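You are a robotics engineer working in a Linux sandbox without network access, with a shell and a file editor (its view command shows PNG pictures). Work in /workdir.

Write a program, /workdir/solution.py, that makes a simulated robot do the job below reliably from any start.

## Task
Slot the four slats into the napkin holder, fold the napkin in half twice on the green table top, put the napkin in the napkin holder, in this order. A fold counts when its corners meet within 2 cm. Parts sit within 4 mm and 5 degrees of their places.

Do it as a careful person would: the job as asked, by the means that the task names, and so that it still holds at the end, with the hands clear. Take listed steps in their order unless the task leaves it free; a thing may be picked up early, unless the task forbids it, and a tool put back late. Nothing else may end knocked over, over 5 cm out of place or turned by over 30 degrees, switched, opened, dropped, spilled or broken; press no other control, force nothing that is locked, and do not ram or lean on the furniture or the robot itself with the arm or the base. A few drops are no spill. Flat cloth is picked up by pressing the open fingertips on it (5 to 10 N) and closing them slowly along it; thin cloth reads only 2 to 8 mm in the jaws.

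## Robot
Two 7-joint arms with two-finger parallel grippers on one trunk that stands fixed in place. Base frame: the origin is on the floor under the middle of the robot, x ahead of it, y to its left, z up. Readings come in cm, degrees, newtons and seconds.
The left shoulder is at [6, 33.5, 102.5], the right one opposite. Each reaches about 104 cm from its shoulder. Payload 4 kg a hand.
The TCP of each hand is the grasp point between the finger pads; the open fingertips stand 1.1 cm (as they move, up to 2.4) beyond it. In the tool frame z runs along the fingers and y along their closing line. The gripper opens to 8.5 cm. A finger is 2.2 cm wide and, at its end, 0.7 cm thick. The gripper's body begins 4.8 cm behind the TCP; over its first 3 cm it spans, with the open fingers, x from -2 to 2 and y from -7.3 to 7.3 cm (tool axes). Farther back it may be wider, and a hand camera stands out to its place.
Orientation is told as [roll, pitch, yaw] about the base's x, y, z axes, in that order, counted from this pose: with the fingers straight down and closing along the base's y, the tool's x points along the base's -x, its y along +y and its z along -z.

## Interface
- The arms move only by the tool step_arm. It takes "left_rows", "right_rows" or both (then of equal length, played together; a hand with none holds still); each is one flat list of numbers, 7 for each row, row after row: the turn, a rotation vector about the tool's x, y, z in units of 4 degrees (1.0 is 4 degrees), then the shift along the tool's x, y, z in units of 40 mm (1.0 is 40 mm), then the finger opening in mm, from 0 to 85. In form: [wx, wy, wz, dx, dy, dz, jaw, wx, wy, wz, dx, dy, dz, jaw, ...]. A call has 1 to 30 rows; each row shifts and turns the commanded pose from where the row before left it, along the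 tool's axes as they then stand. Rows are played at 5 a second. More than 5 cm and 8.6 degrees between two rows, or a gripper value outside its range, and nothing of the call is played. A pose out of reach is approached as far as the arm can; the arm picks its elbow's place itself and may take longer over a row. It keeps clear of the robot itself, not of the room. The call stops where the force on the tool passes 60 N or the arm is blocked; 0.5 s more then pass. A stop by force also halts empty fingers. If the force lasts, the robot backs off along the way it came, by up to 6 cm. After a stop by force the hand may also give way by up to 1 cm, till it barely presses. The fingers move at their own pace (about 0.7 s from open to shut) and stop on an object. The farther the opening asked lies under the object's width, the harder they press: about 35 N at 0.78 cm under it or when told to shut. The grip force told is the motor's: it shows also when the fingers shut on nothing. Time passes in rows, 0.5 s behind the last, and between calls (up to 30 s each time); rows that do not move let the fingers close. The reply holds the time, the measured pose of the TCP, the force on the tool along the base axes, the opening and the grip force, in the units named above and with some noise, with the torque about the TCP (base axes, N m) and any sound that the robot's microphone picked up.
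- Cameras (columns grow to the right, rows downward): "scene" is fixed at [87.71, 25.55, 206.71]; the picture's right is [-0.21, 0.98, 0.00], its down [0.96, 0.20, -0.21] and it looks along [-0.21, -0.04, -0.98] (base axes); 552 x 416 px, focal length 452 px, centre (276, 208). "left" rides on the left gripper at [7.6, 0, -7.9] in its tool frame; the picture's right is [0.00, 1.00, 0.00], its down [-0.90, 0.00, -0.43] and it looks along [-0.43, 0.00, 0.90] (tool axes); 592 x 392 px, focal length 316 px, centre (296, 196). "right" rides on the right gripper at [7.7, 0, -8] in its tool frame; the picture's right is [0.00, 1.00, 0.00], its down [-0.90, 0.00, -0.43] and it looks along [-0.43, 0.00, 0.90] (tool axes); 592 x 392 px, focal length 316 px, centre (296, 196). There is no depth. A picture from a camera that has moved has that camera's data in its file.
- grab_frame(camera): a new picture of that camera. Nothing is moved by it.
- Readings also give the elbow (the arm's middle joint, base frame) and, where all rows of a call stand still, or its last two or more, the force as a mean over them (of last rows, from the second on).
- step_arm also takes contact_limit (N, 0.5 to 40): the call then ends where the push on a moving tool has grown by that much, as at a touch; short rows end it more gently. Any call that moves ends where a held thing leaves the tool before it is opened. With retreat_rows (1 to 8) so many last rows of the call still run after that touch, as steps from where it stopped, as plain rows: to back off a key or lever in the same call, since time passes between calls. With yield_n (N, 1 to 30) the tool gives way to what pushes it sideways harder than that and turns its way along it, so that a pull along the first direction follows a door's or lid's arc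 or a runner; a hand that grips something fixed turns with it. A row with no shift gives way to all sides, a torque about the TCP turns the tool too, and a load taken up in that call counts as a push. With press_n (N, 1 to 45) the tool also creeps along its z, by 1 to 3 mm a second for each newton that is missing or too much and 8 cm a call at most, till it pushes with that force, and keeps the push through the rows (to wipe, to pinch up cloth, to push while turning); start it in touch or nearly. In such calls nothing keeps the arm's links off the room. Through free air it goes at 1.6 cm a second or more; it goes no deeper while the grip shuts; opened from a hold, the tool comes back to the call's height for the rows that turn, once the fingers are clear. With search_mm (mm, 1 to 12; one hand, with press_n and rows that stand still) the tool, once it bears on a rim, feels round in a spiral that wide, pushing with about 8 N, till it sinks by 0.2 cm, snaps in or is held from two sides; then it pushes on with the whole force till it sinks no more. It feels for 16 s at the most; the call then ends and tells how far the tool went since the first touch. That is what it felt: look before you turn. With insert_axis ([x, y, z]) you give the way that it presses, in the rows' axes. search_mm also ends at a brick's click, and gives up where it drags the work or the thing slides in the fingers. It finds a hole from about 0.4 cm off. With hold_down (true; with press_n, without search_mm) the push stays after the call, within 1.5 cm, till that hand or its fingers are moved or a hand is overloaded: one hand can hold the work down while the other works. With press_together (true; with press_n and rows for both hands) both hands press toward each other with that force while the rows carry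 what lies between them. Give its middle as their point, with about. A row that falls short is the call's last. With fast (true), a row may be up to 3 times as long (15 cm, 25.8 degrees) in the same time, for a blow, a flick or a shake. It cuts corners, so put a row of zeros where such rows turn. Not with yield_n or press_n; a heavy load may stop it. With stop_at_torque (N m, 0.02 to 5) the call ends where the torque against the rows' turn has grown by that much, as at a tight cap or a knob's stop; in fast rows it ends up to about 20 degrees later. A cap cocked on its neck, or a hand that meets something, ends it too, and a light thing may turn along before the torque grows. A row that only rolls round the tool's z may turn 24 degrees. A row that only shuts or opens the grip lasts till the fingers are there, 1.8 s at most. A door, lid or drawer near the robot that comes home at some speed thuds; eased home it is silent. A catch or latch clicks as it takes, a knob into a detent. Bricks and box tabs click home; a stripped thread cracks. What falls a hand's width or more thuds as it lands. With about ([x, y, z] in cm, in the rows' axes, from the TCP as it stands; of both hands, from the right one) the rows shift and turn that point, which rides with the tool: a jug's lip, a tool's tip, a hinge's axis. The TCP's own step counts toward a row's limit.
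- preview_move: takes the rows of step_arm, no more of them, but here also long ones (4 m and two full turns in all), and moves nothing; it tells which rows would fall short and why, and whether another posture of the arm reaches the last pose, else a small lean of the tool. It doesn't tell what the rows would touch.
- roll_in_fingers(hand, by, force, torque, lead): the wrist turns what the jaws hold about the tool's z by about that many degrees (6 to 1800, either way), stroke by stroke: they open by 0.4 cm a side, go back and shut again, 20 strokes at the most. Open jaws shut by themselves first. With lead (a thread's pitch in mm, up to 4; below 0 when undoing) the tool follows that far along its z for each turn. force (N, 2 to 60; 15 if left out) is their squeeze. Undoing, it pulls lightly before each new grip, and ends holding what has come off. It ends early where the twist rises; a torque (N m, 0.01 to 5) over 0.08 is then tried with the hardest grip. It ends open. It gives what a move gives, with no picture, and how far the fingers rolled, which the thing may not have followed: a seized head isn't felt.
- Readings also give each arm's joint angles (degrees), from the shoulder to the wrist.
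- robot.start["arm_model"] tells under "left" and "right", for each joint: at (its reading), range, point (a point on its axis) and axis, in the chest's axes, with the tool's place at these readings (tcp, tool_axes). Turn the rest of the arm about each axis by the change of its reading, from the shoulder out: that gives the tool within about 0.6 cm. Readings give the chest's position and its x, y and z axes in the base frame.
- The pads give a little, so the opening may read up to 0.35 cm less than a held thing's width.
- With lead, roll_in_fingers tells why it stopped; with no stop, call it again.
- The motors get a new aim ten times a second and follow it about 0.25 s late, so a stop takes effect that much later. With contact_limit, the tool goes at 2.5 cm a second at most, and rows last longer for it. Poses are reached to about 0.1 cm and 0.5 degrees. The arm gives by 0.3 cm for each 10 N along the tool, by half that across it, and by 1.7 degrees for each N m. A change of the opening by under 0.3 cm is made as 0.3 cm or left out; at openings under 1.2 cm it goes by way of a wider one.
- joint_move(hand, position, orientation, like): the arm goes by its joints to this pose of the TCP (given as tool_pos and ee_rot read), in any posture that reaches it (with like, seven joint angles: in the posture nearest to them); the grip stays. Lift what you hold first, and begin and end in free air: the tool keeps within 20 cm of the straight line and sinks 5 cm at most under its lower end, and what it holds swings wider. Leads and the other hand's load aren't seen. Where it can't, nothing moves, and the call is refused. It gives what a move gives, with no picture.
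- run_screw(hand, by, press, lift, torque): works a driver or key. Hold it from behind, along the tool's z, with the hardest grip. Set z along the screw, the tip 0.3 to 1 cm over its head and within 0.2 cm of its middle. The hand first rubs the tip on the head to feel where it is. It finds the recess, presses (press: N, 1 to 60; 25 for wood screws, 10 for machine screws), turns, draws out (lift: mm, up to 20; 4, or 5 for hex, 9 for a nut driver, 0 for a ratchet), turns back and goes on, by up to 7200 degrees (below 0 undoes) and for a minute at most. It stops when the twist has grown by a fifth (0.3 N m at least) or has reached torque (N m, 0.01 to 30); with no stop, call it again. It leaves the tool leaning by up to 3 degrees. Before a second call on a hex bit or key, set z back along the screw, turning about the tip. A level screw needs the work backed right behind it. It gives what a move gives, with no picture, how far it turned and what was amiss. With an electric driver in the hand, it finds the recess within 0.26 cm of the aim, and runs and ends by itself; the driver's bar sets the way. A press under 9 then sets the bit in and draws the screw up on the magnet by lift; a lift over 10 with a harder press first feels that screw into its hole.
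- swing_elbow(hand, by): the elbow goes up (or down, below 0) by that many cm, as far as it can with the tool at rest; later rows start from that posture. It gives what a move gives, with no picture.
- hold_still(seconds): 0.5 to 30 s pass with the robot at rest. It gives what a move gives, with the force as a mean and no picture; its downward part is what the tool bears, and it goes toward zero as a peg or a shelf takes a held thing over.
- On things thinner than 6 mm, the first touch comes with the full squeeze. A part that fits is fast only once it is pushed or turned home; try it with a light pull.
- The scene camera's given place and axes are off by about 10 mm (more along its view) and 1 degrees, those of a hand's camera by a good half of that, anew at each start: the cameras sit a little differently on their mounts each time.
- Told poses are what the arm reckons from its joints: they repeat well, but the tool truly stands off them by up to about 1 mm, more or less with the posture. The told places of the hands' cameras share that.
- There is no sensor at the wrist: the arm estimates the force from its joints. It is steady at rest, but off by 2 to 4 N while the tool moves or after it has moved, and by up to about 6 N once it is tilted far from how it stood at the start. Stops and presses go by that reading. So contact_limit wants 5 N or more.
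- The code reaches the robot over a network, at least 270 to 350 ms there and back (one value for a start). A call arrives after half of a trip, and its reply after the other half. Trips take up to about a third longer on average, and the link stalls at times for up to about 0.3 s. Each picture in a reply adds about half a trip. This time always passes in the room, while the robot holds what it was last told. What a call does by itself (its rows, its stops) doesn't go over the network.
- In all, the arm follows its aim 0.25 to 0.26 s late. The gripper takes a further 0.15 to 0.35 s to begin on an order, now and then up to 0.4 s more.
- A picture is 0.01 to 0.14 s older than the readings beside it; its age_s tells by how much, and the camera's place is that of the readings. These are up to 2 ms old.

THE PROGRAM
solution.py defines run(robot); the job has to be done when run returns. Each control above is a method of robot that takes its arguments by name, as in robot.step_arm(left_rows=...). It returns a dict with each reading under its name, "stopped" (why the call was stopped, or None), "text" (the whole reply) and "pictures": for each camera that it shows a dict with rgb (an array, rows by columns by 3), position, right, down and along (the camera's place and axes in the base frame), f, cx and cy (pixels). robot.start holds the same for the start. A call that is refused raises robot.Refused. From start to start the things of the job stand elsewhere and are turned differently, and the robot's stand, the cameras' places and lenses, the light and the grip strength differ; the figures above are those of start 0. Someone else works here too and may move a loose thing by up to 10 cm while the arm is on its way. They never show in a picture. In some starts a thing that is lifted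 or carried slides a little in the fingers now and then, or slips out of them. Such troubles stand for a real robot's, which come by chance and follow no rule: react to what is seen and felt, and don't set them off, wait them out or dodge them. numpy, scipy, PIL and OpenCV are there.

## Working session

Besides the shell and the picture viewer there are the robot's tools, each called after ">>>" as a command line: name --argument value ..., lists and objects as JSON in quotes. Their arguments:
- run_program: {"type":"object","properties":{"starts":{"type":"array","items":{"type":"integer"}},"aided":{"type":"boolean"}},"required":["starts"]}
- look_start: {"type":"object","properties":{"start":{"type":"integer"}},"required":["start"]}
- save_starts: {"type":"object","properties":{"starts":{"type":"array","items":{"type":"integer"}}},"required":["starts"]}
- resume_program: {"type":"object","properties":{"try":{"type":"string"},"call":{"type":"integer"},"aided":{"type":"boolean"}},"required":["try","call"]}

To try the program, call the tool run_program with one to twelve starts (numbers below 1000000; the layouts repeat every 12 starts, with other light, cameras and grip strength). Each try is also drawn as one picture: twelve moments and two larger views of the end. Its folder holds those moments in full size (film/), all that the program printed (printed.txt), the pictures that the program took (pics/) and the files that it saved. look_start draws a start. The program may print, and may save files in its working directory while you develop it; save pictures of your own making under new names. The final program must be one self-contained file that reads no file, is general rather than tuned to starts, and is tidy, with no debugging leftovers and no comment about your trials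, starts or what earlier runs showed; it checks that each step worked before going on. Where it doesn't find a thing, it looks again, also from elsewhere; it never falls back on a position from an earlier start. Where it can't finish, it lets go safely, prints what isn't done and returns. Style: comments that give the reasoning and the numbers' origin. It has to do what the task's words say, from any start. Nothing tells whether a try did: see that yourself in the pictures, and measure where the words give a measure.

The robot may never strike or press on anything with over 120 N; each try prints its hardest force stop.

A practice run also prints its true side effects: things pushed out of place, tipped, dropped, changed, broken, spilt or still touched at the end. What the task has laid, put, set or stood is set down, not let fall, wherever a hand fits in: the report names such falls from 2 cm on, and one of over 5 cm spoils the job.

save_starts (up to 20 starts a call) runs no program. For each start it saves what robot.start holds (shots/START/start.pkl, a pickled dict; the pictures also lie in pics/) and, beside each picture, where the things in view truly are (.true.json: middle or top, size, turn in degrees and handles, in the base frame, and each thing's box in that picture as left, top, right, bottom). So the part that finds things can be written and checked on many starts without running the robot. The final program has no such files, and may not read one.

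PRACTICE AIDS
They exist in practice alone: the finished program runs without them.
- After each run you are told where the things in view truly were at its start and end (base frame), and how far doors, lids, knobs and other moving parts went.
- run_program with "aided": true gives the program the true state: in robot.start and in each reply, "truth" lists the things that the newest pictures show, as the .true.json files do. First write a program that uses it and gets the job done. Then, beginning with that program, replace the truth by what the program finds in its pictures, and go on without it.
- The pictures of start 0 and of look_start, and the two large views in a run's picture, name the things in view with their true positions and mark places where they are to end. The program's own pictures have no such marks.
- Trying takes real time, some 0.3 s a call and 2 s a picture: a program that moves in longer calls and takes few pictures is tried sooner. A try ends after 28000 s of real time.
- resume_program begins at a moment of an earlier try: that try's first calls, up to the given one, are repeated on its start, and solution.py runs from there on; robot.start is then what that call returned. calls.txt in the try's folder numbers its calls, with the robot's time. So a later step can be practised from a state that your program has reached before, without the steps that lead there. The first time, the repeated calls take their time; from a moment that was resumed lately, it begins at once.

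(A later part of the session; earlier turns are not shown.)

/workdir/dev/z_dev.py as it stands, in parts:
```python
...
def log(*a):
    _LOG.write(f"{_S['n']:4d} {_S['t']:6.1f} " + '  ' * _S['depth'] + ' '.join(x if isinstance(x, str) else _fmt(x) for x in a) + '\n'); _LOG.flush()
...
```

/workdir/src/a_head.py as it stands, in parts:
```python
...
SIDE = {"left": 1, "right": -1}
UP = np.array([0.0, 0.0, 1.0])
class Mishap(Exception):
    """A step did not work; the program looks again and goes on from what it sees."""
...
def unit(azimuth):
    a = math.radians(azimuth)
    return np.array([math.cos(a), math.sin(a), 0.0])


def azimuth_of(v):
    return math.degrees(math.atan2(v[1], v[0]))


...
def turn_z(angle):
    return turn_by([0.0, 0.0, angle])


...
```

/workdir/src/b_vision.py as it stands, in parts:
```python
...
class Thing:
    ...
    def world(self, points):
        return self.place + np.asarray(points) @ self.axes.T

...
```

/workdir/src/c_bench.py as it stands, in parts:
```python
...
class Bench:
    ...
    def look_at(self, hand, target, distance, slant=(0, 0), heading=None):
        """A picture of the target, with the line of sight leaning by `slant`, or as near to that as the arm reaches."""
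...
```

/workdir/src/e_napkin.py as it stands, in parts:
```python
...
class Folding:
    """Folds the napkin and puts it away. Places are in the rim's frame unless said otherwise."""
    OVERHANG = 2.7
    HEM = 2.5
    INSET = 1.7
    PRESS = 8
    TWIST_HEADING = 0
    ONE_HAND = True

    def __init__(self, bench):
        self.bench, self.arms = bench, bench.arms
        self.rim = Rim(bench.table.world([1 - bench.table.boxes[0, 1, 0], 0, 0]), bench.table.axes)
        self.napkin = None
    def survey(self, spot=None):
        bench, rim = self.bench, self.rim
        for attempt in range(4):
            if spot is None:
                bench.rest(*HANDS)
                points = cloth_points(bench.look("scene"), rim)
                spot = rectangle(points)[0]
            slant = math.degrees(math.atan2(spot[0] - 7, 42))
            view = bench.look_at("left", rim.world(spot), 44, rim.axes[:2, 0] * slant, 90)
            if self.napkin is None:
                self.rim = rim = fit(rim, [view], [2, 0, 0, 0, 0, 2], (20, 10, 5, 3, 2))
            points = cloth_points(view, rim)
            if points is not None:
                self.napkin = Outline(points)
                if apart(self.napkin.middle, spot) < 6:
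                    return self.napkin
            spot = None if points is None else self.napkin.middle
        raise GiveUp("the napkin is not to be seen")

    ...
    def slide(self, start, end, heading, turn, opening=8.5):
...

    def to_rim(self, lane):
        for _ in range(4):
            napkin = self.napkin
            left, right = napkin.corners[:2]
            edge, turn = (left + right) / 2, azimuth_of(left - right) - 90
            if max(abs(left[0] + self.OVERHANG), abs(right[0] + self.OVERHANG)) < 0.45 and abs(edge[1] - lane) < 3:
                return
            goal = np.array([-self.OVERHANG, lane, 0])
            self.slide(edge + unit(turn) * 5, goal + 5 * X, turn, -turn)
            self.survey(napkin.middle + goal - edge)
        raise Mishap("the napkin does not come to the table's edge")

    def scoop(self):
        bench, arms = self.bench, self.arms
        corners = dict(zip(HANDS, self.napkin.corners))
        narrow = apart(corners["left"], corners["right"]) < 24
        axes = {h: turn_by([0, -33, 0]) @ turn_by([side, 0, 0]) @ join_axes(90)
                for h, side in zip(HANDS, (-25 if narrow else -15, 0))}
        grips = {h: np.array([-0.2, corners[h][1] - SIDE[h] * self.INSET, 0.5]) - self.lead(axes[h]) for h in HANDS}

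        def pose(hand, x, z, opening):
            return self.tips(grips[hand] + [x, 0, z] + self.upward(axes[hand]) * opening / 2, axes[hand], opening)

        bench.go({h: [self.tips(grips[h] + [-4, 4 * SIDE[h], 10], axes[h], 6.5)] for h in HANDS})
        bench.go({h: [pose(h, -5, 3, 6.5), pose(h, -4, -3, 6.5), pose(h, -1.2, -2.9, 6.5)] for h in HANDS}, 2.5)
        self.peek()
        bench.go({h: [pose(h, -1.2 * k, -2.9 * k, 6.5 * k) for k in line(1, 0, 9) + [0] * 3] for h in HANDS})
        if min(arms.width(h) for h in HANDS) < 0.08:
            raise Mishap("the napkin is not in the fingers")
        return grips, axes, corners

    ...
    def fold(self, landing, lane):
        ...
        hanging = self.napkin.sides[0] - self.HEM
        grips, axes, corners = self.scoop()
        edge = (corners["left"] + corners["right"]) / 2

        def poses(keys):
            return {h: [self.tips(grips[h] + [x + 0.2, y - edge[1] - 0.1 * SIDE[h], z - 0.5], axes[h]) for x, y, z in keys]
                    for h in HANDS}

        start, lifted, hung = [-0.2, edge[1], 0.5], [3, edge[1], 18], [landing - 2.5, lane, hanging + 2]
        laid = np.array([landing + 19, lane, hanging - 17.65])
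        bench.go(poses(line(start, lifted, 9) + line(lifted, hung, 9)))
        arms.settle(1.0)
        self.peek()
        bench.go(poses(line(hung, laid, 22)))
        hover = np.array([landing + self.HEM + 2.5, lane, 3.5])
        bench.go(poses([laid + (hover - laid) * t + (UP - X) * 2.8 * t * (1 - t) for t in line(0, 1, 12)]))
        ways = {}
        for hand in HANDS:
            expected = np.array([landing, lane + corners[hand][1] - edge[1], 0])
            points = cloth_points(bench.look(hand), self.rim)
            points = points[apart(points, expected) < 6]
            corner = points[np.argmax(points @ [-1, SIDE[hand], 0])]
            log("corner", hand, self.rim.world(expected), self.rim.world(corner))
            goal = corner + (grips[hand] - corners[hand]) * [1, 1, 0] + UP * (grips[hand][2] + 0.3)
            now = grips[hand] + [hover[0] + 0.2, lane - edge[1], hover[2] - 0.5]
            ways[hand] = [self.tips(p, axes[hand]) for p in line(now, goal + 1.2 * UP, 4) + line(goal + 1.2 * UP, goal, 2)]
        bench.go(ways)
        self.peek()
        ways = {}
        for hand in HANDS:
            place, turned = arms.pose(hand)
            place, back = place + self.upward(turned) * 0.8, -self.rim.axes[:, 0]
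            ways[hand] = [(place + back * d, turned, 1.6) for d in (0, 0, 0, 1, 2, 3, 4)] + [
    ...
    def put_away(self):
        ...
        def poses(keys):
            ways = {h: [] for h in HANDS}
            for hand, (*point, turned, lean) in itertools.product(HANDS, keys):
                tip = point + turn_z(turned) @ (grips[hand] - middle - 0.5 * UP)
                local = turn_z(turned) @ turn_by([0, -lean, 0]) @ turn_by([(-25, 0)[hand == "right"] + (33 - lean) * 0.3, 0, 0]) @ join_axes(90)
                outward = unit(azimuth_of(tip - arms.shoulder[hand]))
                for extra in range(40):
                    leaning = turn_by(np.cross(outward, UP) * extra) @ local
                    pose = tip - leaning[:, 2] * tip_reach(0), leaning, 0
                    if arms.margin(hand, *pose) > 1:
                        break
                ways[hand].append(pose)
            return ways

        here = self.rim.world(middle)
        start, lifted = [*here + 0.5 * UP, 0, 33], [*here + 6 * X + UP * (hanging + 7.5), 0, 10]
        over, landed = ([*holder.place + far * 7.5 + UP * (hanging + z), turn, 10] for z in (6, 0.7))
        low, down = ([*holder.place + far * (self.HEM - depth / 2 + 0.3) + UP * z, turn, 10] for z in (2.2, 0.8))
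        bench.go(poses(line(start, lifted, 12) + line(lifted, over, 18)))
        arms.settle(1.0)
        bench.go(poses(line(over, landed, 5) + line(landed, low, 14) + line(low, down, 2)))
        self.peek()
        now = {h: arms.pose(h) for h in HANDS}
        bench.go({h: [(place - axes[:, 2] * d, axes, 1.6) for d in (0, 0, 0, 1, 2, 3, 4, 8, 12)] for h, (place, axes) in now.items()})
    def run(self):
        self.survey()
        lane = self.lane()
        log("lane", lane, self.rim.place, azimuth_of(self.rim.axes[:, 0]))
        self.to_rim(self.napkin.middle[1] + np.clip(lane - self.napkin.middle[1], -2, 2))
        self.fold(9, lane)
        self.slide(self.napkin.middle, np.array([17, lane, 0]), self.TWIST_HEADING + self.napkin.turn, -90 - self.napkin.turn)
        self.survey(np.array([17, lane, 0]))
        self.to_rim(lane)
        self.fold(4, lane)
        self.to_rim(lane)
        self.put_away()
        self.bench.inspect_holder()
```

```bash
cd /workdir; cat dev/cl.py dev/var.py dev/z_dev.py dev/build.sh dev/lg.sh dev/ev.sh dev/lib.py dev/mm.py dev/mock.py dev/drop.py
```

```text
_S['all'] = 0
def _brief(s):
    return f"O m{_F.rim.world(s.middle)[:2].round(1).tolist()} s{s.sides.round(1).tolist()} t{s.turn:.1f} f{s.fullness:.2f} c{_F.rim.world(s.corners)[:, :2].round(1).tolist()}".replace(', ', ',')
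Outline.brief = _brief
_fi = Folding.__init__
def _fi2(s, b):
    global _F; _F = s; _fi(s, b)
Folding.__init__ = _fi2
_trace(Folding, 'survey', 'slide', 'to_rim', 'fold', 'put_away')
def _peek(s):
    for h in HANDS: s.bench.robot.grab_frame(camera=h)
Folding.peek = _peek
_LAY={(66.6,-10.3):0,(68.3,-7.4):1,(67.8,-7.4):2,(73.1,-8.2):3,(71.3,-13.0):4,(64.1,-9.2):5,(70.8,-8.5):6,(74.6,-11.8):7,(66.6,-6.0):8,(72.5,-11.8):9,(71.2,-7.2):10,(69.6,-6.3):11}
def _run(robot):
    bench = Bench(robot)
    try:
        bench.calibrate()
        L = min(_LAY.items(), key=lambda e: apart(bench.holder.place[:2], e[0]))[1]
        for k, v in VARIANT.get(L, {}).items(): setattr(Folding, k, v)
        log('variant', L, VARIANT.get(L))
        if SLATS: Slatting(bench).run()
        Folding(bench).run()
        bench.rest(*HANDS)
    except (GiveUp, Mishap) as reason:
        print("Not finished:", reason)
SLATS = False
VARIANT = {0: dict(PRESS=8), 1: dict(PRESS=14), 2: dict(PRESS=8, TWIST_HEADING=90), 3: dict(PRESS=5)}

# ================= DEV ONLY
import pickle as _pk, time as _tm, traceback as _tb, functools as _ft, os as _os
_LOG = open('log.txt', 'w'); _REC = open('rec.pkl', 'wb'); _S = {'n': 0, 't': 0, 'depth': 0, 'truth': None}
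def _fmt(x):
    if isinstance(x, Holder): return f"H{x.place.round(2).tolist()} y{azimuth_of(x.axes[:,0]):.2f} s{None if x.support is None else x.support.round(2).tolist()}"
    if isinstance(x, Slat): return f"S{x.place.round(2).tolist()} y{azimuth_of(x.axes[:,0]):.1f} p{math.degrees(math.asin(np.clip(x.axes[2,0],-1,1))):.1f} r{math.degrees(math.atan2(x.axes[2,1],x.axes[2,2])):.1f} s{None if x.support is None else x.support.round(2).tolist()}"
    if isinstance(x, Grip): return f"G{x.place.round(2).tolist()}{split_axes(x.axes).round(1).tolist()}"
    if isinstance(x, View): return 'view'
    if isinstance(x, np.ndarray): return str(x.round(2).tolist()) if x.size <= 24 else f'arr{x.shape}'
    if isinstance(x, (float, np.floating)): return f'{x:.2f}'
    if isinstance(x, dict): return '{' + ', '.join(f'{k}:{_fmt(v)}' for k, v in x.items()) + '}'
    if isinstance(x, (list, tuple)): return '[' + ', '.join(map(_fmt, x[:6])) + (f' ..{len(x)}' if len(x) > 6 else '') + ']'
    if hasattr(x, 'brief'): return x.brief()
    return str(x)[:90] if not str(x).startswith('<') else type(x).__name__
def log(*a):
    _LOG.write(f"{_S['n']:4d} {_S['t']:6.1f} " + '  ' * _S['depth'] + ' '.join(x if isinstance(x, str) else _fmt(x) for x in a) + '\n'); _LOG.flush()
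def _trace(owner, *names):
    for name in names:
        f = owner[name] if isinstance(owner, dict) else getattr(owner, name)
        def make(f, name):
            def g(*a, **k):
                args = a if isinstance(owner, dict) else a[1:]
                log('>', name, *args, *([k] if k else [])); _S['depth'] += 1; t = _tm.process_time()
                try: r = f(*a, **k)
                finally: _S['depth'] -= 1
                if r is not None or _tm.process_time() - t > 1: log('<', name, r, f'cpu{_tm.process_time()-t:.1f}')
                return r
            return g
        if isinstance(owner, dict): owner[name] = make(f, name)
        else: setattr(owner, name, make(f, name))
def _init(s, *a):
    Exception.__init__(s, *a); log('!!', type(s).__name__, *a, [f'{f.name}:{f.lineno}' for f in _tb.extract_stack()[:-1] if f.name != 'g'][-4:])
Mishap.__init__ = GiveUp.__init__ = _init
_fit = fit
def fit(thing, views, freedom, *a, **k):
    r = _fit(thing, views, freedom, *a, **k)
    who = _tb.extract_stack()[-2].name
    if who in ('close_on', 'seat', 'calibrate', 'inspect_holder'): log('fit', r, 'd', thing.local(r.place))
    return r
def _truth(T):
    out = []
    for t in T:
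        if t['name'] == 'napkin': out.append(f"N{t['own_corners']} top{t['top_z']}")
        elif 'centre' in t and t['name'] in ('side slat', 'napkin holder', 'slotted block') and _S.get('all', 1): out.append(f"{t['name'][:2]}{t['centre']}{t['yaw']}/{t['tilt']}")
    return ' '.join(out).replace(', ', ',')
class _Proxy:
    def __init__(s, robot):
        s._r = robot; s.Refused = robot.Refused
        s.start = robot.start; s._rec('start', {}, robot.start)
    def _rec(s, name, k, r):
        q = dict(r); q['pictures'] = {c: dict(p, rgb=cv2.imencode('.png', np.asarray(p['rgb']))[1] if name == 'start' else None) for c, p in (r.get('pictures') or {}).items()}
        _pk.dump((name, k, q), _REC); _REC.flush()
        if r.get('truth'): _S['truth'] = r['truth']
    def __getattr__(s, name):
        f = getattr(s._r, name)
        def g(**k):
            r = f(**k); _S['n'] += 1; _S['t'] = r.get('time', _S['t']); s._rec(name, k, r)
            if name == 'grab_frame': log('pic', k['camera'], _truth(r.get('truth') or []))
            elif name == 'step_arm':
                hs = [h for h in HANDS if h + '_rows' in k]
                def pose(h):
                    R = Rotation.from_euler('xyz', r[h + '_ee_rot'], degrees=True).as_matrix() @ np.diag([-1., 1, -1])
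                    return f"{h[0]}{r[h+'_tool_pos']}{split_axes(R).round().astype(int).tolist()} F{r[h+'_contact_force']} w{r[h+'_width']} j{np.round(r[h+'_joint angles'][4:]).astype(int).tolist()}".replace(', ', ',')
                extra = [l for l in r['text'].split('\n') if 'stops so far' not in l and not l.startswith(('time', 'left_', 'right_', 'chest', 'left joints', 'right joints'))]
                log('mv', len(k[hs[0] + '_rows']) // 7, *[pose(h) for h in hs], *[f'{a}={v}' for a, v in k.items() if 'rows' not in a], *[('## ' + l[:200]) for l in extra if l.strip()])
            elif name != 'hold_still': log('@@', name, k, r['text'][:0])
            return r
        return g
_trace(globals(), 'find_slats')
_trace(Bench, 'search_holder', 'calibrate', 'inspect_holder')
_trace(Slatting, 'loose_spots', 'handle', 'take', 'close_on', 'carry', 'seat', 'stand', 'turn_up', 'shift', 'let_go', 'set_down')
_run = run
def run(robot):
    try: _run(_Proxy(robot))
    except Exception:
        log(_tb.format_exc()); print(_tb.format_exc()[-600:])
    log('end')
#!/bin/bash
# build.sh [dev extra files...] : no args = final
cd /workdir; cat src/[a-y]_*.py > solution.py
for f in "$@"; do cat dev/$f.py >> solution.py; done
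python -c "
import sys; sys.path.insert(0,'dev'); import mock; mock.names('solution.py'); compile(open('solution.py').read(),'s','exec')"; wc -l solution.py
#!/bin/bash
# lg.sh RUN from to [width] [exclude]
awk -v a=$2 -v b=$3 '$1>=a && $1<=b' /workdir/runs/$1/log.txt | grep -v -E "${5:-pic |fit S.*s\[0.0\]}" | sed -E 's/ sNone//g; s/ +/ /g; s/## stopped in row ([0-9]+) \([a-z]+ hand\): the force on the tool changed.*/TOUCH\1/; s/ cpu0\..//' | cut -c1-${4:-170}
#!/bin/bash
# ev.sh RUNGLOB [regex] [width]
for d in /workdir/runs/$1; do echo "== ${d##*/}"; grep -E "${2:-!!|@@|##|DROP|> (turn_up|shift|stand|seat)|Traceback|Error}" $d/log.txt | grep -v 'changed by as much' | sed -E 's/ sNone//g; s/ +/ /g' | cut -c1-${3:-170}; done
import sys,time,json,glob,pickle; sys.path.insert(0,'/workdir/dev')
from sh import *
for f in sorted(glob.glob('/workdir/src/[a-y]_*.py')): exec(compile(open(f).read(),f,'exec'))
np.set_printoptions(precision=2,suppress=True,linewidth=200)
def paint(v):
    im=np.zeros(v.rgb.shape,np.uint8)+128
    for m,c in ((v.green,(0,160,0)),(v.wood,(230,200,120)),(v.red,(255,0,0)),(v.blue,(0,0,255)),(v.dark,(0,0,0))): im[m]=c
    return im
def pic(path):
    p=json.load(open(path[:-4]+'.json')); p['rgb']=cv2.imread(path)[...,::-1].copy(); return p
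def draw(im,v,th,c=(255,255,0)):
    for px in th.outline(v)[1]: im[int(round(px[1])),int(round(px[0]))]=c
def rec(d):
    f=open(f'/workdir/runs/{d}/rec.pkl','rb'); out=[]
    while True:
        try: out.append(pickle.load(f))
        except EOFError: return out
class Replay:
    """Feeds a run's recorded replies back in (whatever is asked), as long as the kinds of calls agree."""
    class Refused(Exception): pass
    class End(BaseException): pass
    def __init__(s,d,stop=10**9):
        s.d=d; s.R=rec(d); s.i=0; s.stop=stop; s.start=s.R[0][2]
        for p in s.start['pictures'].values(): p['rgb']=cv2.imdecode(p['rgb'],1)
        s.files=[f for f in sorted(glob.glob(f'/workdir/runs/{d}/pics/*.png'),key=lambda f:int(f.split('/')[-1].split('_')[0])) if not f.split('/')[-1].startswith('000')]
        s.picno={i:k for k,i in enumerate(i for i,r in enumerate(s.R) if r[0]=='grab_frame')}
    def picture(s,i):
        (c,p),=s.R[i][2]['pictures'].items(); f=s.files[s.picno[i]]; assert c in f,(i,c,f)
        return c,dict(p,rgb=cv2.imread(f)[...,::-1].copy())
    def view(s,i,cams): c,p=s.picture(i); return View(cams[c],p)
    def __getattr__(s,name):
        def g(**k):
            s.i+=1
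            if s.i>s.stop or s.i>=len(s.R) or s.R[s.i][0]!=name: raise s.End(s.i,name)
            r=dict(s.R[s.i][2])
            if name=='grab_frame': r['pictures']=dict([s.picture(s.i)])
            return r
        return g
def calibrated(d):
    r=Replay(d); b=Bench(r); b.calibrate(); return r,b
def logged(d,pat): return [(int(l.split()[0]),l) for l in open(f'/workdir/runs/{d}/log.txt') if re.search(pat,l)]
def last_views(r,b,i,n): return [r.view(j,b.cameras) for j in [j for j in r.picno if j<=i][-n:]]
import sys,glob
from PIL import Image, ImageDraw
# usage: mm.py runglob from to cams cols scale [crop l t r b]
runs=sorted(glob.glob(f'/workdir/runs/{sys.argv[1]}'))
a,b,cams,cols,sc=int(sys.argv[2]),int(sys.argv[3]),sys.argv[4],int(sys.argv[5]),float(sys.argv[6])
crop=tuple(map(int,sys.argv[7:11])) if len(sys.argv)>7 else None
w,h=(592,416 if 's' in cams else 392) if not crop else (crop[2]-crop[0],crop[3]-crop[1])
w,h=int(w*sc),int(h*sc); cells=[]
for run in runs:
    fs=sorted([f for f in glob.glob(run+'/pics/*.png') if a<=int(f.split('/')[-1].split('_')[0])<=b and f.split('_')[-1][0] in cams],key=lambda f:int(f.split('/')[-1].split('_')[0]))
    cells+=fs+[None]*(-len(fs)%cols)
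W=Image.new('RGB',(w*cols,h*(len(cells)//cols)))
for i,f in enumerate(cells):
    if f is None: continue
    im=Image.open(f).convert('RGB')
    if crop: im=im.crop(crop)
    im=im.resize((int(im.width*sc),int(im.height*sc)),Image.LANCZOS); ImageDraw.Draw(im).text((3,3),f.split('/')[-3][4:]+' '+f.split('/')[-1][:-4],fill=(255,255,0))
    W.paste(im,((i%cols)*w,(i//cols)*h))
W.save('/workdir/z.png'); print(len(cells),W.size)
"""dry run: kinematic robot with frozen truth and pictures. usage: mock.py [starts]"""
import sys,pickle,json,glob,runpy,os,copy,numpy as np,builtins,symtable
from scipy.spatial.transform import Rotation as Rot
D=np.diag([-1.,1,-1])
class Mock:
    class Refused(Exception): pass
    def __init__(s,n):
        s.start=pickle.load(open(f'/workdir/shots/{n}/start.pkl','rb'))
        s.start['truth']=json.load(open(glob.glob(f'/workdir/shots/{n}/pics/*scene.true.json')[0]))['things']
        s.start['mock']=1; s.r=dict(s.start); s.calls=0
    def step_arm(s,**k):
        s.r=r=dict(s.r); n=0; s.calls+=1
        for h in('left','right'):
            if h+'_rows' not in k: continue
            rows=np.array(k[h+'_rows']).reshape(-1,7); assert 1<=len(rows)<=30 and n in(0,len(rows)); n=len(rows)
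            p=np.array(r[h+'_tool_pos'],float); R=Rot.from_euler('xyz',r[h+'_ee_rot'],degrees=True).as_matrix()@D
            for w in rows:
                assert np.linalg.norm(w[3:6])*4<=5 and np.linalg.norm(w[:3])*4<=8.6 and 0<=w[6]<=85,w
                p=p+R@w[3:6]*4; R=R@Rot.from_rotvec(w[:3]*4,degrees=True).as_matrix()
            r[h+'_tool_pos']=p.tolist(); r[h+'_ee_rot']=Rot.from_matrix(R@D).as_euler('xyz',degrees=True).tolist(); r[h+'_width']=max(.2,rows[-1][6]/10)
        r['time']=r['time']+n*.2+.9; r['stopped']=None; r['text']=''; return r
    def grab_frame(s,camera): return {'pictures':{camera:s.start['pictures'][camera]},'truth':s.start['truth'],'text':'','stopped':None}
    def hold_still(s,seconds): return s.r
def names(f):
    src=open(f).read(); top=symtable.symtable(src,f,'exec'); known={x.get_name() for x in top.get_symbols() if x.is_assigned() or x.is_imported() or x.is_namespace()}|set(dir(builtins))
    def walk(t):
        for x in t.get_symbols():
            if x.is_global() and x.is_referenced() and x.get_name() not in known: print('UNDEFINED',x.get_name(),'in',t.get_name())
        for c in t.get_children(): walk(c)
    walk(top)
if __name__=='__main__':
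    names('/workdir/solution.py'); os.makedirs('/tmp/mock',exist_ok=True); os.chdir('/tmp/mock')
    for n in sys.argv[1:]:
        m=Mock(int(n)); runpy.run_path('/workdir/solution.py')['run'](m); print(n,'ok',m.calls,'calls',round(m.r['time']),'s',[l.strip()[8:].split(' n ')[0] for l in open('log.txt') if 'margins' in l][:0])

_carry = Slatting.carry; _rng = np.random.default_rng(); _D = {'n': 0}
def _dcarry(s, hand, grip, goal):
    if s.arms.width(hand) < 2 and _D['n'] < 4 and _rng.random() < 0.6:
        _D['n'] += 1; play = s.arms.play
        def p2(rows, **o):
            r = rows[hand]; k = int(len(r) * min(1, _rng.uniform(0, 1.3))); k = max(1, min(k, len(r) - 2))
            for row in r[k:]: row[6] = 25.0
            rows[hand] = r[:k + 3]; log('DROP', k, len(r)); play(rows, **o); s.arms.play = play
            s.arms.grip([hand], 0, 0); return False
        s.arms.play = p2
    return _carry(s, hand, grip, goal)
Slatting.carry = _dcarry
```

```bash
cd /workdir; cat dev/e15.py; ls runs | tail -20
```

```text
X=np.array([1.,0,0]); Y=np.array([0,1.,0]); RIM=50.3; SG={'left':.5,'right':-.5}
def rim_axes(head,t,s): return turn_by([0,-t,0])@turn_by([s,0,0])@aim(head)
def at(tip,R,w=0.0): return (np.asarray(tip,float)-R[:,2]*tip_reach(w),R,w)
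def lead(R):
    "from the middle of the fingertips' line to its leading corner, within the plane across y"
    d=R[:,2]*[1,0,1]; d/=np.linalg.norm(d); return d*1.1*abs(R[:,0]@d)
def upward(R): return R[:,1]*np.sign(R[2,1])
def scoop(b,ys,R,tag):
    P={h:np.array([RIM-.2,ys[h],74.5])-lead(R[h]) for h in ys}
    def low(h,dx,dz,w): return at(P[h]+[dx,0,dz]+upward(R[h])*w/2,R[h],w)
    go(b,{h:[low(h,-5,3,6.5),low(h,-4.0,-3.0,6.5),low(h,-1.2,-2.9,6.5)] for h in ys},2.5)
    b.follow({h:[low(h,-1.2*k,-2.9*k,6.5*k) for k in np.linspace(1,0,10)[1:]]+[low(h,0,0,0)]*3 for h in ys}); show(b,'closed',ys)
    nap(b,tag,list(ys)[0]); return P
def drag(b,G,D,H,F,tag):
    R={h:upright(b,h,G[h],H[h],0) for h in G}
    go(b,{h:[(*tip_pose(G[h]+UP*5,R[h]),0),(*tip_pose(G[h]+UP*.5,R[h]),0)] for h in G},3)
    b.grip(G,0,0,0,0,0,0,press_n=F); pp={h:b.pose(h) for h in G}
    b.follow({h:[(pp[h][0]+D[h],pp[h][1])] for h in G},.8,press_n=F); show(b,'dragged',G); pp={h:b.pose(h) for h in G}
    b.follow({h:[(pp[h][0]+UP*1.5,pp[h][1]),(pp[h][0]-pp[h][1][:,2]*7,pp[h][1],6)] for h in G},2)
    return nap(b,tag,list(G)[0])
def sweep(b,h,pin,u,head,W,F):
    g=np.array([*(pin-u*W/2)[:2],74.0]); R=upright(b,h,g,head,W)
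    go(b,{h:[(*tip_pose(g+UP*8,R,W),W),(*tip_pose(g+UP*2,R,W),W)]},3)
    b.follow({h:[(*tip_pose(g+UP*.3,R,W),W)]},1)
    b.grip([h],*[W]*5,press_n=F); p,R=b.pose(h)
    b.follow({h:[(p+u*(W-w)/2,R,w) for w in list(np.linspace(W,0,int(W/.55)+1)[1:])+[0,0]]},press_n=F); show(b,'closed',[h]); p,R=b.pose(h)
    t=p+R[:,2]*2.42; t[2]=74.1; return t
def slide_off(b,hands):
    pp={h:b.pose(h) for h in hands}; W={}
    for h in hands:
        p,R=pp[h]; p=p+upward(R)*.8
        W[h]=[(p,R,1.6),(p,R,1.6),(p,R,1.6),(p-X*1,R),(p-X*2,R),(p-X*3,R),(p-X*4,R),(p-X*5+UP*2,R,5),(p-X*3+UP*8,R,5)]
    b.follow(W)
def run(robot):
    b=Arms(robot); mock='mock' in robot.start
    Hd=thing(robot.start,'napkin holder')[0]
    L=LAY[tuple(Hd['centre'][:2])]
    drape,F,test4={0:(0,6,1),1:(1,6,0),2:(0,12,1),3:(2,6,0),4:(3,6,0),5:(0,3,1),7:(1,6,0),9:(0,20,0)}[L]; OV=2.7; hem=OV-.2
    log('variant',L,drape,F,test4)
    C=np.array(thing(robot.start,'napkin')[0]['own_corners']); c=C.mean(0)
    def corner(sx,sy): return C[np.argmax((C-c)@[sx,sy,0])]
    E={'left':corner(-1,1)-Y*1.6,'right':corner(-1,-1)+Y*1.6}; H={'left':90,'right':90}
    b.follow({'left':[([50,45,98],aim(90,0))],'right':[([50,5,98],aim(90,10))]})
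    C=drag(b,{h:E[h]+X*4.5 for h in E},{h:X*(RIM-OV-E[h][0]) for h in E},H,6,'rim')
    c=C.mean(0); R={'left':rim_axes(90,33,-15),'right':rim_axes(90,33,0)}
    P=scoop(b,{'left':corner(-1,1)[1]-1.8,'right':corner(-1,-1)[1]+1.6},R,'f1got'); grab(b,'right')
    yc=(P['left'][1]+P['right'][1])/2; y1=26.5; Lh=32.3-hem
    def ways(keys): return {h:[at(P[h]+[k[0]+.2,k[1]-yc-.2*SG[h],k[2]-.5],R[h]) for k in keys] for h in HANDS}
    k0=[-.2,yc,.5]
    if not drape:
        e=4.0; k2=[e-2.5,y1,Lh+2]; k3=[e+19,y1,Lh-17.65]
        go(b,ways(lin(k0,[3,yc,18],9)+lin([3,yc,18],k2,9))); nap(b,'f1hang','left')
        go(b,ways(lin(k2,k3,22)))
    else:
        S=Lh-OV; k2=[-3,y1,Lh+2]; k3=[16.5,y1,S-14]; ka=[-2,y1,S+.3]; kb={1:[7,y1,S-2],2:[6,y1,S-1],3:[6,y1,S-3.2]}[drape]
        go(b,ways(lin(k0,[2,yc,18],9)+lin([2,yc,18],k2,9)+lin(k2,ka,4))); robot.hold_still(seconds=1); nap(b,'f1hang','left')
        go(b,ways(lin(ka,[3,y1,S-.2],5)+lin([3,y1,S-.2],kb,4)+lin(kb,k3,16)))
    C=nap(b,'f1half','left'); grab(b,'right')
    if mock: C=np.array([[RIM-2.7,y1+16,74],[RIM-2.7,y1-16,74],[70,0,80],[70,0,80]])
    low=C[np.argsort(C[:,2])[:2]]; low=low[np.argsort(-low[:,1])]; W={}
    ex=np.where(low[:,0]<RIM,RIM-np.hypot(RIM-low[:,0],74.1-low[:,2]),low[:,0])
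    for i,h in enumerate(HANDS):
        p0=P[h]+[k3[0]+.2,k3[1]-yc,k3[2]-.5]; p2=np.array([ex[i]+hem,low[i,1]+(-1.8,1.6)[i],74.7 if drape else 74.8])-lead(R[h]); p1=p2+UP*1.2
        W[h]=[at(p,R[h]) for p in [p0+(p1-p0)*t+(UP-X)*.707*4*t*(1-t) for t in np.linspace(0,1,15)[1:]]+lin(p1,p2,2)]
    go(b,W); nap(b,'f1down','left'); grab(b,'right')
    slide_off(b,HANDS); C=nap(b,'f1','left'); grab(b,'right')
    if mock: C=np.array([[RIM-2.7,y1+16,74],[RIM-2.7,y1-16,74]]*2)
    def ends(C):
        o=np.argsort(-C[:,1]); D=C.copy(); D[:,0]=np.where(C[:,0]<RIM,RIM-np.hypot(RIM-C[:,0],74.1-C[:,2]),C[:,0]); D[:,2]=74.1
        return D[o[:2]],D[o[2:]]
    A,B=ends(C)
    if not drape:
        E={'left':A.mean(0)-Y*2,'right':B.mean(0)+Y*2}
        C2=drag(b,{h:E[h]+X*4.5 for h in E},{h:X*(RIM-OV-E[h][0]) for h in E},H,F,'f1rim')
        if not mock: A,B=ends(C2)
    # fold 2
    a=A.mean(0); R0=rim_axes(-90,45,20); yl=A[:,1].min()-1.5
    b.move('left',([62,52,92],aim(0),5))
    b.move('right',at([46,30,84],rim_axes(90,45,0),7),at([46,36,84],rim_axes(-90,45,20),7))
    pl=sweep(b,'left',a+X*13.6-Y*3.3,-Y,0,4.6,12)
    pr=scoop(b,{'right':yl},{'right':R0},'f2got')['right']
    d0=np.array([.6157,0,-.788]); m=(a[1]+B[:,1].mean())/2
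    def arc(p,q,k): return p+(q-p)*k+UP*abs(q[1]-p[1])*.40*(1-abs(2*k-1)**1.5)
    def both(ks,ql,qr,n): return {'left':[at(arc(pl,ql,k),aim(0)) for k in ks],'right':[at(arc(pr,qr,k),rim_axes(-90-180*k,45-7*k,20*(1-2*k))) for k in ks]}
    def targets(B): return pl+(B.mean(0)-a)*[1,0,0]+Y*(B[:,1].mean()+a[1]-2*pl[1])+UP*.5, pr+(B.mean(0)-a)*[1,0,0]+Y*(B[:,1].mean()+a[1]-2*pr[1])+UP*.35
    ks=np.linspace(0,1,27)[1:]
    go(b,both(ks[:17],*targets(B),0)); C=nap(b,'f2half','right'); grab(b,'left')
    if not mock: B=ends(C)[1]
    go(b,both(ks[17:],*targets(B),0)); nap(b,'f2down','right'); grab(b,'left')
    p,Rl=b.pose('left')
    b.follow({'left':[(p-Y*w/2,Rl,w) for w in (1.3,2.2,3.1,4,4.6,4.6)]+[(p-Y*2.3+UP*3,Rl),(p+Y*4+UP*12,Rl)]})
    slide_off(b,['right']); C=nap(b,'f2','right'); grab(b,'left')
    if mock: C=np.array([B[0]]*4)
    if np.ptp(C[:,:2],axis=0).max()>4: return
    S=np.vstack(ends(C)); s=S.mean(0)
    if test4:
        G={'left':s+[6,13,0],'right':s+[6,2.2,0]}; b.move('left',([60,35,88],aim(90),0))
        for d,tag in ((4,'f2in'),(-4,'f2out')):
            for h in G:
                drag(b,{h:G[h]},{h:X*d},{'left':90,'right':-90},F,tag); G[h]=G[h]+X*d
                break
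            break
        return
    R={'left':rim_axes(90,30,-25),'right':rim_axes(90,30,0)}
    b.follow({'left':[at([50,s[1]+22,86],R['left'],7)],'right':[at([46,s[1],84],R['right'],7)]})
    P=scoop(b,{'left':s[1]+13.8,'right':S[:,1].max()+1.4},R,'f3got'); grab(b,'right')
    c=(P['left']+P['right'])/2; turn=-50+(Hd['yaw']+50)%90; u3=unit(turn); hc=np.array([*Hd['centre'][:2],75.0])
    def ways(keys): return {h:[easy(b,h,k[:3]+turn_z(k[3])@(P[h]-c),90+k[3],turn_z(k[3])@[k[4],(k[5] if h=='left' else k[6]),0]) for k in keys] for h in HANDS}
    k0=[*c,0,28,-26,0];k1=[*(c+X*5+UP*13),0,15,-20,4];k1b=[*(c+X*6+UP*20),0,10,-16,6];k2=[*(hc+u3*7.5+UP*19),turn,10,-16,6];k3=[*(hc+u3*7.5+UP*14.5),turn,10,-16,6];k4=[*(hc-u3*5.2+UP*2.2),turn,10,-16,6];k5=[*(hc-u3*5.2+UP*.7),turn,10,-16,6]
    go(b,ways(lin(k0,k1,8)+lin(k1,k1b,3))); nap(b,'f3hang','left')
    go(b,ways(lin(k1b,k2,18)+lin(k2,k3,3))); nap(b,'f3over','left')
    go(b,ways(lin(k3,k4,14)+lin(k4,k5,2))); nap(b,'f3down','left')
    pp={h:b.pose(h) for h in HANDS}
    b.follow({h:[(pp[h][0],pp[h][1],1.6)]*3+[(pp[h][0]-pp[h][1][:,2]*k,pp[h][1]) for k in (1,2,3,4,8,12)] for h in HANDS})
    nap(b,'f3','left'); grab(b,'right')
015_start4
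015_start5
015_start7
015_start9
017_start12
017_start14
017_start15
017_start16
017_start19
017_start21
018_start24
019_start24
019_start25
019_start27
020_start24
020_start26
020_start28
020_start29
021_start24
021_start26
```

```bash
cd /workdir; python - <<'E'
import re
s=open('src/e_napkin.py').read()
s=s.replace("""    OVERHANG = 2.7
    HEM = 2.5
""","""    OVERHANG = 2.2
    BITE = np.array([0.3, 0, 0.5])
    HEM = 2.5
""")
s=s.replace("""            slant = math.degrees(math.atan2(spot[0] - 7, 42))
            view = bench.look_at("left", rim.world(spot), 44, rim.axes[:2, 0] * slant, 90)""","""            slant = math.degrees(math.atan2(spot[0] - 7, 46))
            view = bench.look_at("left", rim.world(spot - 7 * Y), 48, rim.axes[:2, 0] * slant, 90)""")
a=s.index("    def to_rim"); b=s.index("    def scoop")
s=s[:a]+'''    def to_rim(self, lane):
        flat = self.napkin
        for _ in range(3):
            left, right = self.napkin.corners[:2]
            edge, turn = (left + right) / 2, azimuth_of(left - right) - 90
            goal = np.array([-self.OVERHANG, lane, 0])
            self.slide(edge + unit(turn) * 5, goal + 5 * X, turn, -turn)
            napkin = self.survey(self.napkin.middle + goal - edge)
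            before, after = flat.corners[2:], napkin.corners[2:]
            carried = (flat.corners[:2] - before.mean(0)) @ turn_z(azimuth_of(after[1] - after[0]) - azimuth_of(before[1] - before[0])).T + after.mean(0)
            log("carried", self.rim.world(carried))
            napkin.corners[:2, 0], napkin.sides = carried[:, 0], flat.sides
            if np.abs(carried[:, 0] + self.OVERHANG).max() < 0.7:
                return
        raise Mishap("the napkin does not come to the table's edge")

'''+s[b:]
s=s.replace("np.array([-0.2, corners[h][1] - SIDE[h] * self.INSET, 0.5]) - self.lead","self.BITE + Y * (corners[h][1] - SIDE[h] * self.INSET) - self.lead")
s=s.replace("grips[h] + [x + 0.2, y - edge[1] - 0.1 * SIDE[h], z - 0.5]","grips[h] - self.BITE + [x, y - edge[1] - 0.1 * SIDE[h], z]")
s=s.replace("start, lifted, hung = [-0.2, edge[1], 0.5]","start, lifted, hung = self.BITE + edge * Y")
s=s.replace("now = grips[hand] + [hover[0] + 0.2, lane - edge[1], hover[2] - 0.5]","now = grips[hand] - self.BITE + hover - edge * Y")
s=s.replace("(grips[hand] - middle - 0.5 * UP)","(grips[hand] - middle - self.BITE)")
s=s.replace("start, lifted = [*here + 0.5 * UP, 0, 33]","start, lifted = [*here + self.BITE, 0, 33]")
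s=s.replace("self.fold(4, lane)","self.fold(5, lane)")
open('src/e_napkin.py','w').write(s)
E
cat > dev/var.py <<'E'
SLATS = False
VARIANT = {0: dict(PRESS=8), 1: dict(PRESS=14), 2: dict(PRESS=8, TWIST_HEADING=90), 3: dict(PRESS=5)}
E
dev/build.sh z_dev cl var
```

```text
UNDEFINED _F in _brief
1417 solution.py
```

>>> run_program --starts '[12,13,14]' --aided true

```text
start 12: the program ran to its end; ended at 130 s after 57 calls; force stops 0; side effects: nh napkin is still touched; picture: runs/022_start12/film.png
truly, at the start (base frame, cm): napkin holder middle [66.6, -10.3, 76.1], turned -163.0 degrees; side slat middle [60.1, 56.7, 76.6], turned -126.0 degrees; side slat middle [62.8, 54.7, 76.6], turned -126.0 degrees; side slat middle [65.6, 52.7, 76.6], turned -126.0 degrees; side slat middle [68.3, 50.7, 76.6], turned -126.0 degrees; napkin middle [67.0, 25.1, 74.0], its own corners [[51.0, 42.4, 74.1], [50.0, 10.1, 74.1], [82.2, 8.5, 74.1], [83.2, 40.8, 74.1]], 100% lying open; green table top top [79.8, 25.0, 74.0], turned -90.0 degrees; napkin holder top [66.6, -10.3, 75.0], turned -163.0 degrees; slotted block middle [64.2, 53.7, 74.9], turned -126.0 degrees
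truly, at the end (base frame, cm): napkin holder middle [66.6, -10.3, 76.1], turned -163.0 degrees; side slat middle [60.1, 56.7, 76.6], turned -126.0 degrees; side slat middle [62.8, 54.7, 76.6], turned -126.0 degrees; side slat middle [65.6, 52.7, 76.6], turned -126.0 degrees; side slat middle [68.3, 50.7, 76.6], turned -126.0 degrees; napkin middle [68.2, 24.5, 74.7], its own corners [[62.3, 41.0, 80.0], [62.4, 9.5, 79.9], [60.8, 8.4, 74.1], [61.0, 40.7, 74.1]], 52% lying open; green table top top [79.8, 25.0, 74.0], turned -90.0 degrees; napkin holder top [66.6, -10.3, 75.0], turned -163.0 degrees; slotted block middle [64.2, 53.7, 74.9], turned -126.0 degrees
y", line 1239, in fold
    corner = points[np.argmax(points @ [-1, SIDE[hand], 0])]
                    ~~~~~~~~~^^^^^^^^^^^^^^^^^^^^^^^^^^^^^^
    return _wrapfunc(a, 'argmax', axis=axis, out=out, **kwds)
    return bound(*args, **kwds)
ValueError: attempt to get argmax of an empty sequence

start 13: the program ran to its end; ended at 127 s after 53 calls; force stops 0; side effects: nh napkin is still touched; picture: runs/022_start13/film.png
truly, at the start (base frame, cm): napkin holder middle [68.3, -7.4, 76.1], turned 18.0 degrees; side slat middle [57.0, 60.3, 76.6], turned -104.0 degrees; side slat middle [60.3, 59.5, 76.6], turned -104.0 degrees; side slat middle [63.6, 58.7, 76.6], turned -104.0 degrees; side slat middle [66.9, 57.9, 76.6], turned -104.0 degrees; napkin middle [74.6, 28.8, 74.0], its own corners [[58.4, 45.9, 74.1], [57.7, 13.6, 74.1], [90.0, 12.3, 74.1], [90.6, 44.6, 74.1]], 100% lying open; green table top top [79.8, 30.0, 74.0], turned -90.0 degrees; napkin holder top [68.3, -7.4, 75.0], turned 18.0 degrees; slotted block middle [62.0, 59.1, 74.9], turned -104.0 degrees
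truly, at the end (base frame, cm): napkin holder middle [68.3, -7.4, 76.1], turned 18.0 degrees; side slat middle [57.0, 60.3, 76.6], turned -104.0 degrees; side slat middle [60.3, 59.5, 76.6], turned -104.0 degrees; side slat middle [63.6, 58.7, 76.6], turned -104.0 degrees; side slat middle [66.9, 57.9, 76.6], turned -104.0 degrees; napkin middle [71.8, 28.0, 78.0], its own corners [[77.0, 42.7, 88.3], [75.7, 14.6, 89.4], [58.9, 12.5, 74.1], [61.1, 44.7, 74.1]], 60% lying open; green table top top [79.8, 30.0, 74.0], turned -90.0 degrees; napkin holder top [68.3, -7.4, 75.0], turned 18.0 degrees; slotted block middle [62.0, 59.1, 74.9], turned -104.0 degrees
Not finished: a move was cut short

start 14: the program ran to its end; ended at 303 s after 132 calls; force stops 0; side effects: none; picture: runs/022_start14/film.png
truly, at the start (base frame, cm): napkin holder middle [67.8, -7.5, 76.1], turned 89.0 degrees; side slat middle [63.6, 58.1, 76.6], turned -122.0 degrees; side slat middle [66.5, 56.3, 76.6], turned -122.0 degrees; side slat middle [69.4, 54.5, 76.6], turned -122.0 degrees; side slat middle [72.3, 52.7, 76.6], turned -122.0 degrees; napkin middle [76.3, 25.7, 74.0], its own corners [[60.7, 43.4, 74.1], [58.9, 11.1, 74.1], [91.1, 8.7, 74.1], [92.9, 41.0, 74.1]], 100% lying open; green table top top [79.8, 25.0, 74.0], turned -90.0 degrees; napkin holder top [67.8, -7.5, 75.0], turned 89.0 degrees; slotted block middle [68.0, 55.4, 74.9], turned -122.0 degrees
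truly, at the end (base frame, cm): napkin holder middle [67.8, -7.5, 76.1], turned 89.0 degrees; side slat middle [63.6, 58.1, 76.6], turned -122.0 degrees; side slat middle [66.5, 56.3, 76.6], turned -122.0 degrees; side slat middle [69.4, 54.5, 76.6], turned -122.0 degrees; side slat middle [72.3, 52.7, 76.6], turned -122.0 degrees; napkin middle [64.3, -9.7, 75.8], its own corners [[58.8, 0.9, 75.1], [69.5, -14.1, 78.1], [67.7, -11.2, 76.5], [58.7, -1.5, 75.0]], 25% lying open; green table top top [79.8, 25.0, 74.0], turned -90.0 degrees; napkin holder top [67.8, -7.5, 75.0], turned 89.0 degrees; blue cased muffin middle [48.3, -61.5, 77.1], turned -129.0 degrees; red cased muffin middle [48.3, -69.5, 77.1], turned 106.0 degrees; green cased muffin middle [56.3, -61.5, 77.1], turned 12.0 degrees; blue cased muffin middle [56.3, -69.5, 77.1], turned -113.0 degrees; green cased muffin middle [64.3, -61.5, 77.1], turned -160.0 degrees; muffin board middle [60.3, -69.5, 74.4], turned -90.0 degrees; red cased muffin middle [64.3, -69.5, 77.1], turned 90.0 degrees; slotted block middle [68.0, 55.4, 74.9], turned -122.0 degrees
```

```bash
cd /workdir; for r in 12 13; do dev/lg.sh 022_start$r 33 60 260 'xxx' | grep -v 'pic scene' | sed -E 's/ (si|na|sl)\[[^ ]*//g' | grep -v '^ *[0-9]* [0-9.]* mv [0-9] l[^ ]* F[^ ]* w8.5[0-9]* j[^ ]*$'; echo; done
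```

```text
 33 79.6 mv 12 l[59.37,14.94,110.81][92,11,26] F[-1.4,1.8,-1.1] w8.51 j[6,95,-110]
 35 81.0 pic left N[[51.0,42.4,74.1],[50.0,10.1,74.1],[82.2,8.5,74.1],[83.2,40.8,74.1]] top74.1
 35 81.0 < survey O m[67.0,25.1] s[33.7,33.1] t-3.0 f0.92 c[[51.1,42.2],[49.9,10.3],[82.4,8.6],[83.4,40.6]]
 36 81.0 lane -0.01 [49.92, 25.08, 74.18] -0.05
 36 81.0 > to_rim -0.01
 36 81.0 > slide [5.54, 0.95, 0.0] [2.8, -0.01, 0.0] -2.06 2.06
 37 87.2 mv 18 l[55.54,25.85,78.25][-2,0,0] F[-0.1,0.3,1.0] w8.51 j[-1,41,-5]
 39 90.6 mv 6 l[55.54,25.99,75.28][-2,0,0] F[-0.7,0.0,7.8] w8.57 j[-1,37,-5] press_n=8
 40 92.5 mv 5 l[52.89,25.11,75.25][0,0,0] F[3.2,1.0,7.8] w8.57 j[-2,34,-8] press_n=8
 41 94.1 > survey [14.37, -1.16, 0.0]
 42 97.9 mv 15 l[58.44,13.34,111.17][92,8,26] F[-0.8,1.5,-0.2] w8.51 j[4,102,-110]
 44 99.3 pic left N[[47.9,41.4,73.4],[47.9,9.1,73.5],[80.2,8.6,74.1],[80.1,40.8,74.1]] top74.1
 44 99.3 < survey O m[64.5,24.6] s[33.6,33.1] t-1.2 f0.93 c[[48.0,41.0],[47.8,9.2],[80.4,8.8],[80.3,40.5]]
 44 99.3 carried [[47.94, 41.12, 74.18], [47.84, 9.2, 74.18]]
 44 99.3 > fold 9 -0.01
 45 105.2 mv 22 l[45.19,43.84,86.33][85,33,-16] F[-0.2,-1.2,1.8] w6.52 j[-75,19,24] r[45.06,6.92,85.97][90,33,0] F[-0.5,0.4,-0.2] w6.52 j[29,26,6]
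 46 108.1 mv 8 l[50.63,39.8,75.15][85,32,-16] F[-1.0,-0.5,0.7] w6.52 j[-130,27,74] r[50.81,10.94,75.08][90,33,0] F[-1.6,0.0,-0.4] w6.52 j[27,20,5]
 47 108.1 pic left N[[47.9,41.4,73.4],[48.0,9.1,73.6],[80.2,8.6,74.1],[80.1,40.8,74.1]] top74.1
 48 108.1 pic right N[[47.9,41.4,73.4],[48.0,9.1,73.6],[80.2,8.6,74.1],[80.1,40.8,74.1]] top74.1
 49 112.3 mv 12 l[48.8,39.97,76.89][86,32,-16] F[1.4,-1.3,-0.5] w0.17 j[-128,27,74] r[48.92,10.88,76.73][90,33,0] F[-1.5,-0.5,-1.1] w0.17 j[27,20,3]
 50 117.1 mv 18 l[55.13,39.84,109.68][85,32,-16] F[-0.8,0.3,-0.2] w0.17 j[-139,-56,71] r[55.09,10.92,109.48][90,33,0] F[-0.3,0.3,-1.1] w0.17 j[19,66,35]
 52 119.0 pic left N[[54.9,41.0,109.8],[55.0,9.4,109.6],[57.0,8.5,78.0],[57.1,40.8,78.2]] top109.8
 53 119.0 pic right N[[54.9,41.0,109.8],[55.0,9.4,109.6],[57.0,8.5,78.0],[56.9,40.8,78.2]] top109.8
 54 125.1 mv 22 l[76.45,39.82,89.82][86,32,-16] F[-0.3,-0.4,0.0] w0.17 j[-120,-43,71] r[76.64,10.77,89.78][90,33,0] F[-0.7,0.6,2.3] w0.17 j[14,57,45]
 55 128.4 mv 12 l[62.48,39.75,79.9][85,32,-16] F[0.1,0.9,1.4] w0.17 j[-100,-12,44] r[62.53,11.02,79.75][90,33,0] F[0.0,0.0,1.0] w0.17 j[20,30,25]
 57 129.7 pic left N[[62.3,41.0,80.0],[62.4,9.5,79.9],[60.8,8.4,74.1],[61.0,40.7,74.1]] top80.0
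 57 129.7 Traceback (most recent call last):
 57 129.7 end

 34 79.8 pic left N[[58.4,45.9,74.1],[57.7,13.6,74.1],[90.0,12.3,74.1],[90.6,44.6,74.1]] top74.1
 34 79.8 < survey O m[74.6,28.7] s[33.7,33.2] t-2.4 f0.92 c[[58.4,45.7],[57.7,13.8],[90.0,12.3],[90.6,44.6]]
 35 79.8 lane -1.85 [49.86, 30.21, 74.05] 0.22
 35 79.8 > to_rim -1.85
 35 79.8 > slide [13.2, -0.64, 0.0] [2.8, -1.85, 0.0] -1.44 1.44
 36 86.3 mv 19 l[63.0,29.54,78.11][-1,0,0] F[0.0,1.1,-0.4] w8.52 j[2,51,-3]
 38 89.8 mv 6 l[63.32,29.63,75.18][-1,0,0] F[-2.5,-0.6,14.5] w8.6 j[2,48,-3] press_n=14
 39 93.7 mv 15 l[52.97,28.36,74.46][0,0,0] F[2.4,2.3,11.4] w8.8 j[1,32,-7] press_n=14
 40 95.3 > survey [14.33, -2.93, 0.0]
 41 99.3 mv 15 l[58.32,16.73,111.01][92,8,26] F[0.2,-0.4,-1.3] w8.52 j[8,97,-110]
 43 100.7 pic left N[[47.5,42.4,72.7],[47.4,14.3,73.1],[79.4,11.8,74.1],[79.3,44.0,74.1]] top76.9
 43 100.7 < survey O m[64.3,28.1] s[33.6,32.2] t-0.7 f0.88 c[[48.1,42.3],[47.5,14.4],[79.5,12.0],[79.3,44.0]]
 43 100.7 carried [[47.15, 44.5, 74.05], [47.19, 12.56, 74.05]]
 43 100.7 > fold 9 -1.85
 44 106.7 mv 22 l[45.0,44.99,86.27][86,33,-16] F[0.9,0.0,-0.4] w6.52 j[-70,18,21] r[44.96,12.06,85.81][91,33,0] F[1.0,0.0,-0.5] w6.52 j[24,32,9]
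 45 109.5 mv 8 l[50.54,41.01,75.03][86,32,-16] F[-1.0,-0.5,0.6] w6.52 j[-55,-29,15] r[50.81,16.27,74.98][90,33,0] F[0.2,0.4,-1.5] w6.52 j[22,27,8]
 46 109.5 pic left N[[48.2,42.4,72.7],[48.3,14.4,73.1],[79.4,11.8,74.1],[79.3,44.0,74.1]] top76.9
 47 109.5 pic right N[[48.2,42.4,72.7],[48.3,14.4,73.1],[79.4,11.8,74.1],[79.3,44.0,74.1]] top76.9
 48 113.9 mv 12 l[48.77,41.23,76.77][86,32,-16] F[0.9,-0.8,0.9] w0.24 j[-56,-29,15] r[48.95,16.06,76.65][90,33,0] F[1.4,-0.3,-0.8] w0.96 j[22,28,7]
 49 118.6 mv 18 l[54.84,40.96,109.43][85,32,-15] F[-0.9,-0.7,-1.7] w0.2 j[-136,-58,69] r[55.09,16.19,109.13][90,33,0] F[0.4,0.2,-1.7] w0.96 j[18,72,34]
 51 120.5 pic left N[[55.5,42.5,108.0],[54.8,14.4,108.5],[51.4,12.5,78.7],[57.2,43.9,79.3]] top109.3
 52 120.5 pic right N[[55.5,42.5,108.1],[54.8,14.4,108.5],[51.8,12.5,78.6],[57.1,44.0,79.3]] top109.3
 53 127.2 mv 22 l[76.36,41.15,89.66][86,32,-16] F[0.0,0.4,0.4] w0.2 j[-117,-46,71] r[75.96,16.33,90.03][90,33,0] F[-0.1,0.3,-0.7] w0.96 j[10,75,46] ## right hand out of reach, approached as far as the arm can: row 22 (row 22: joint 4 at its end (1 is at the sh
 53 127.2 !! Mishap a move was cut short [_run:1412, run:1293, fold:1231, go:608]
 53 127.2 end
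```

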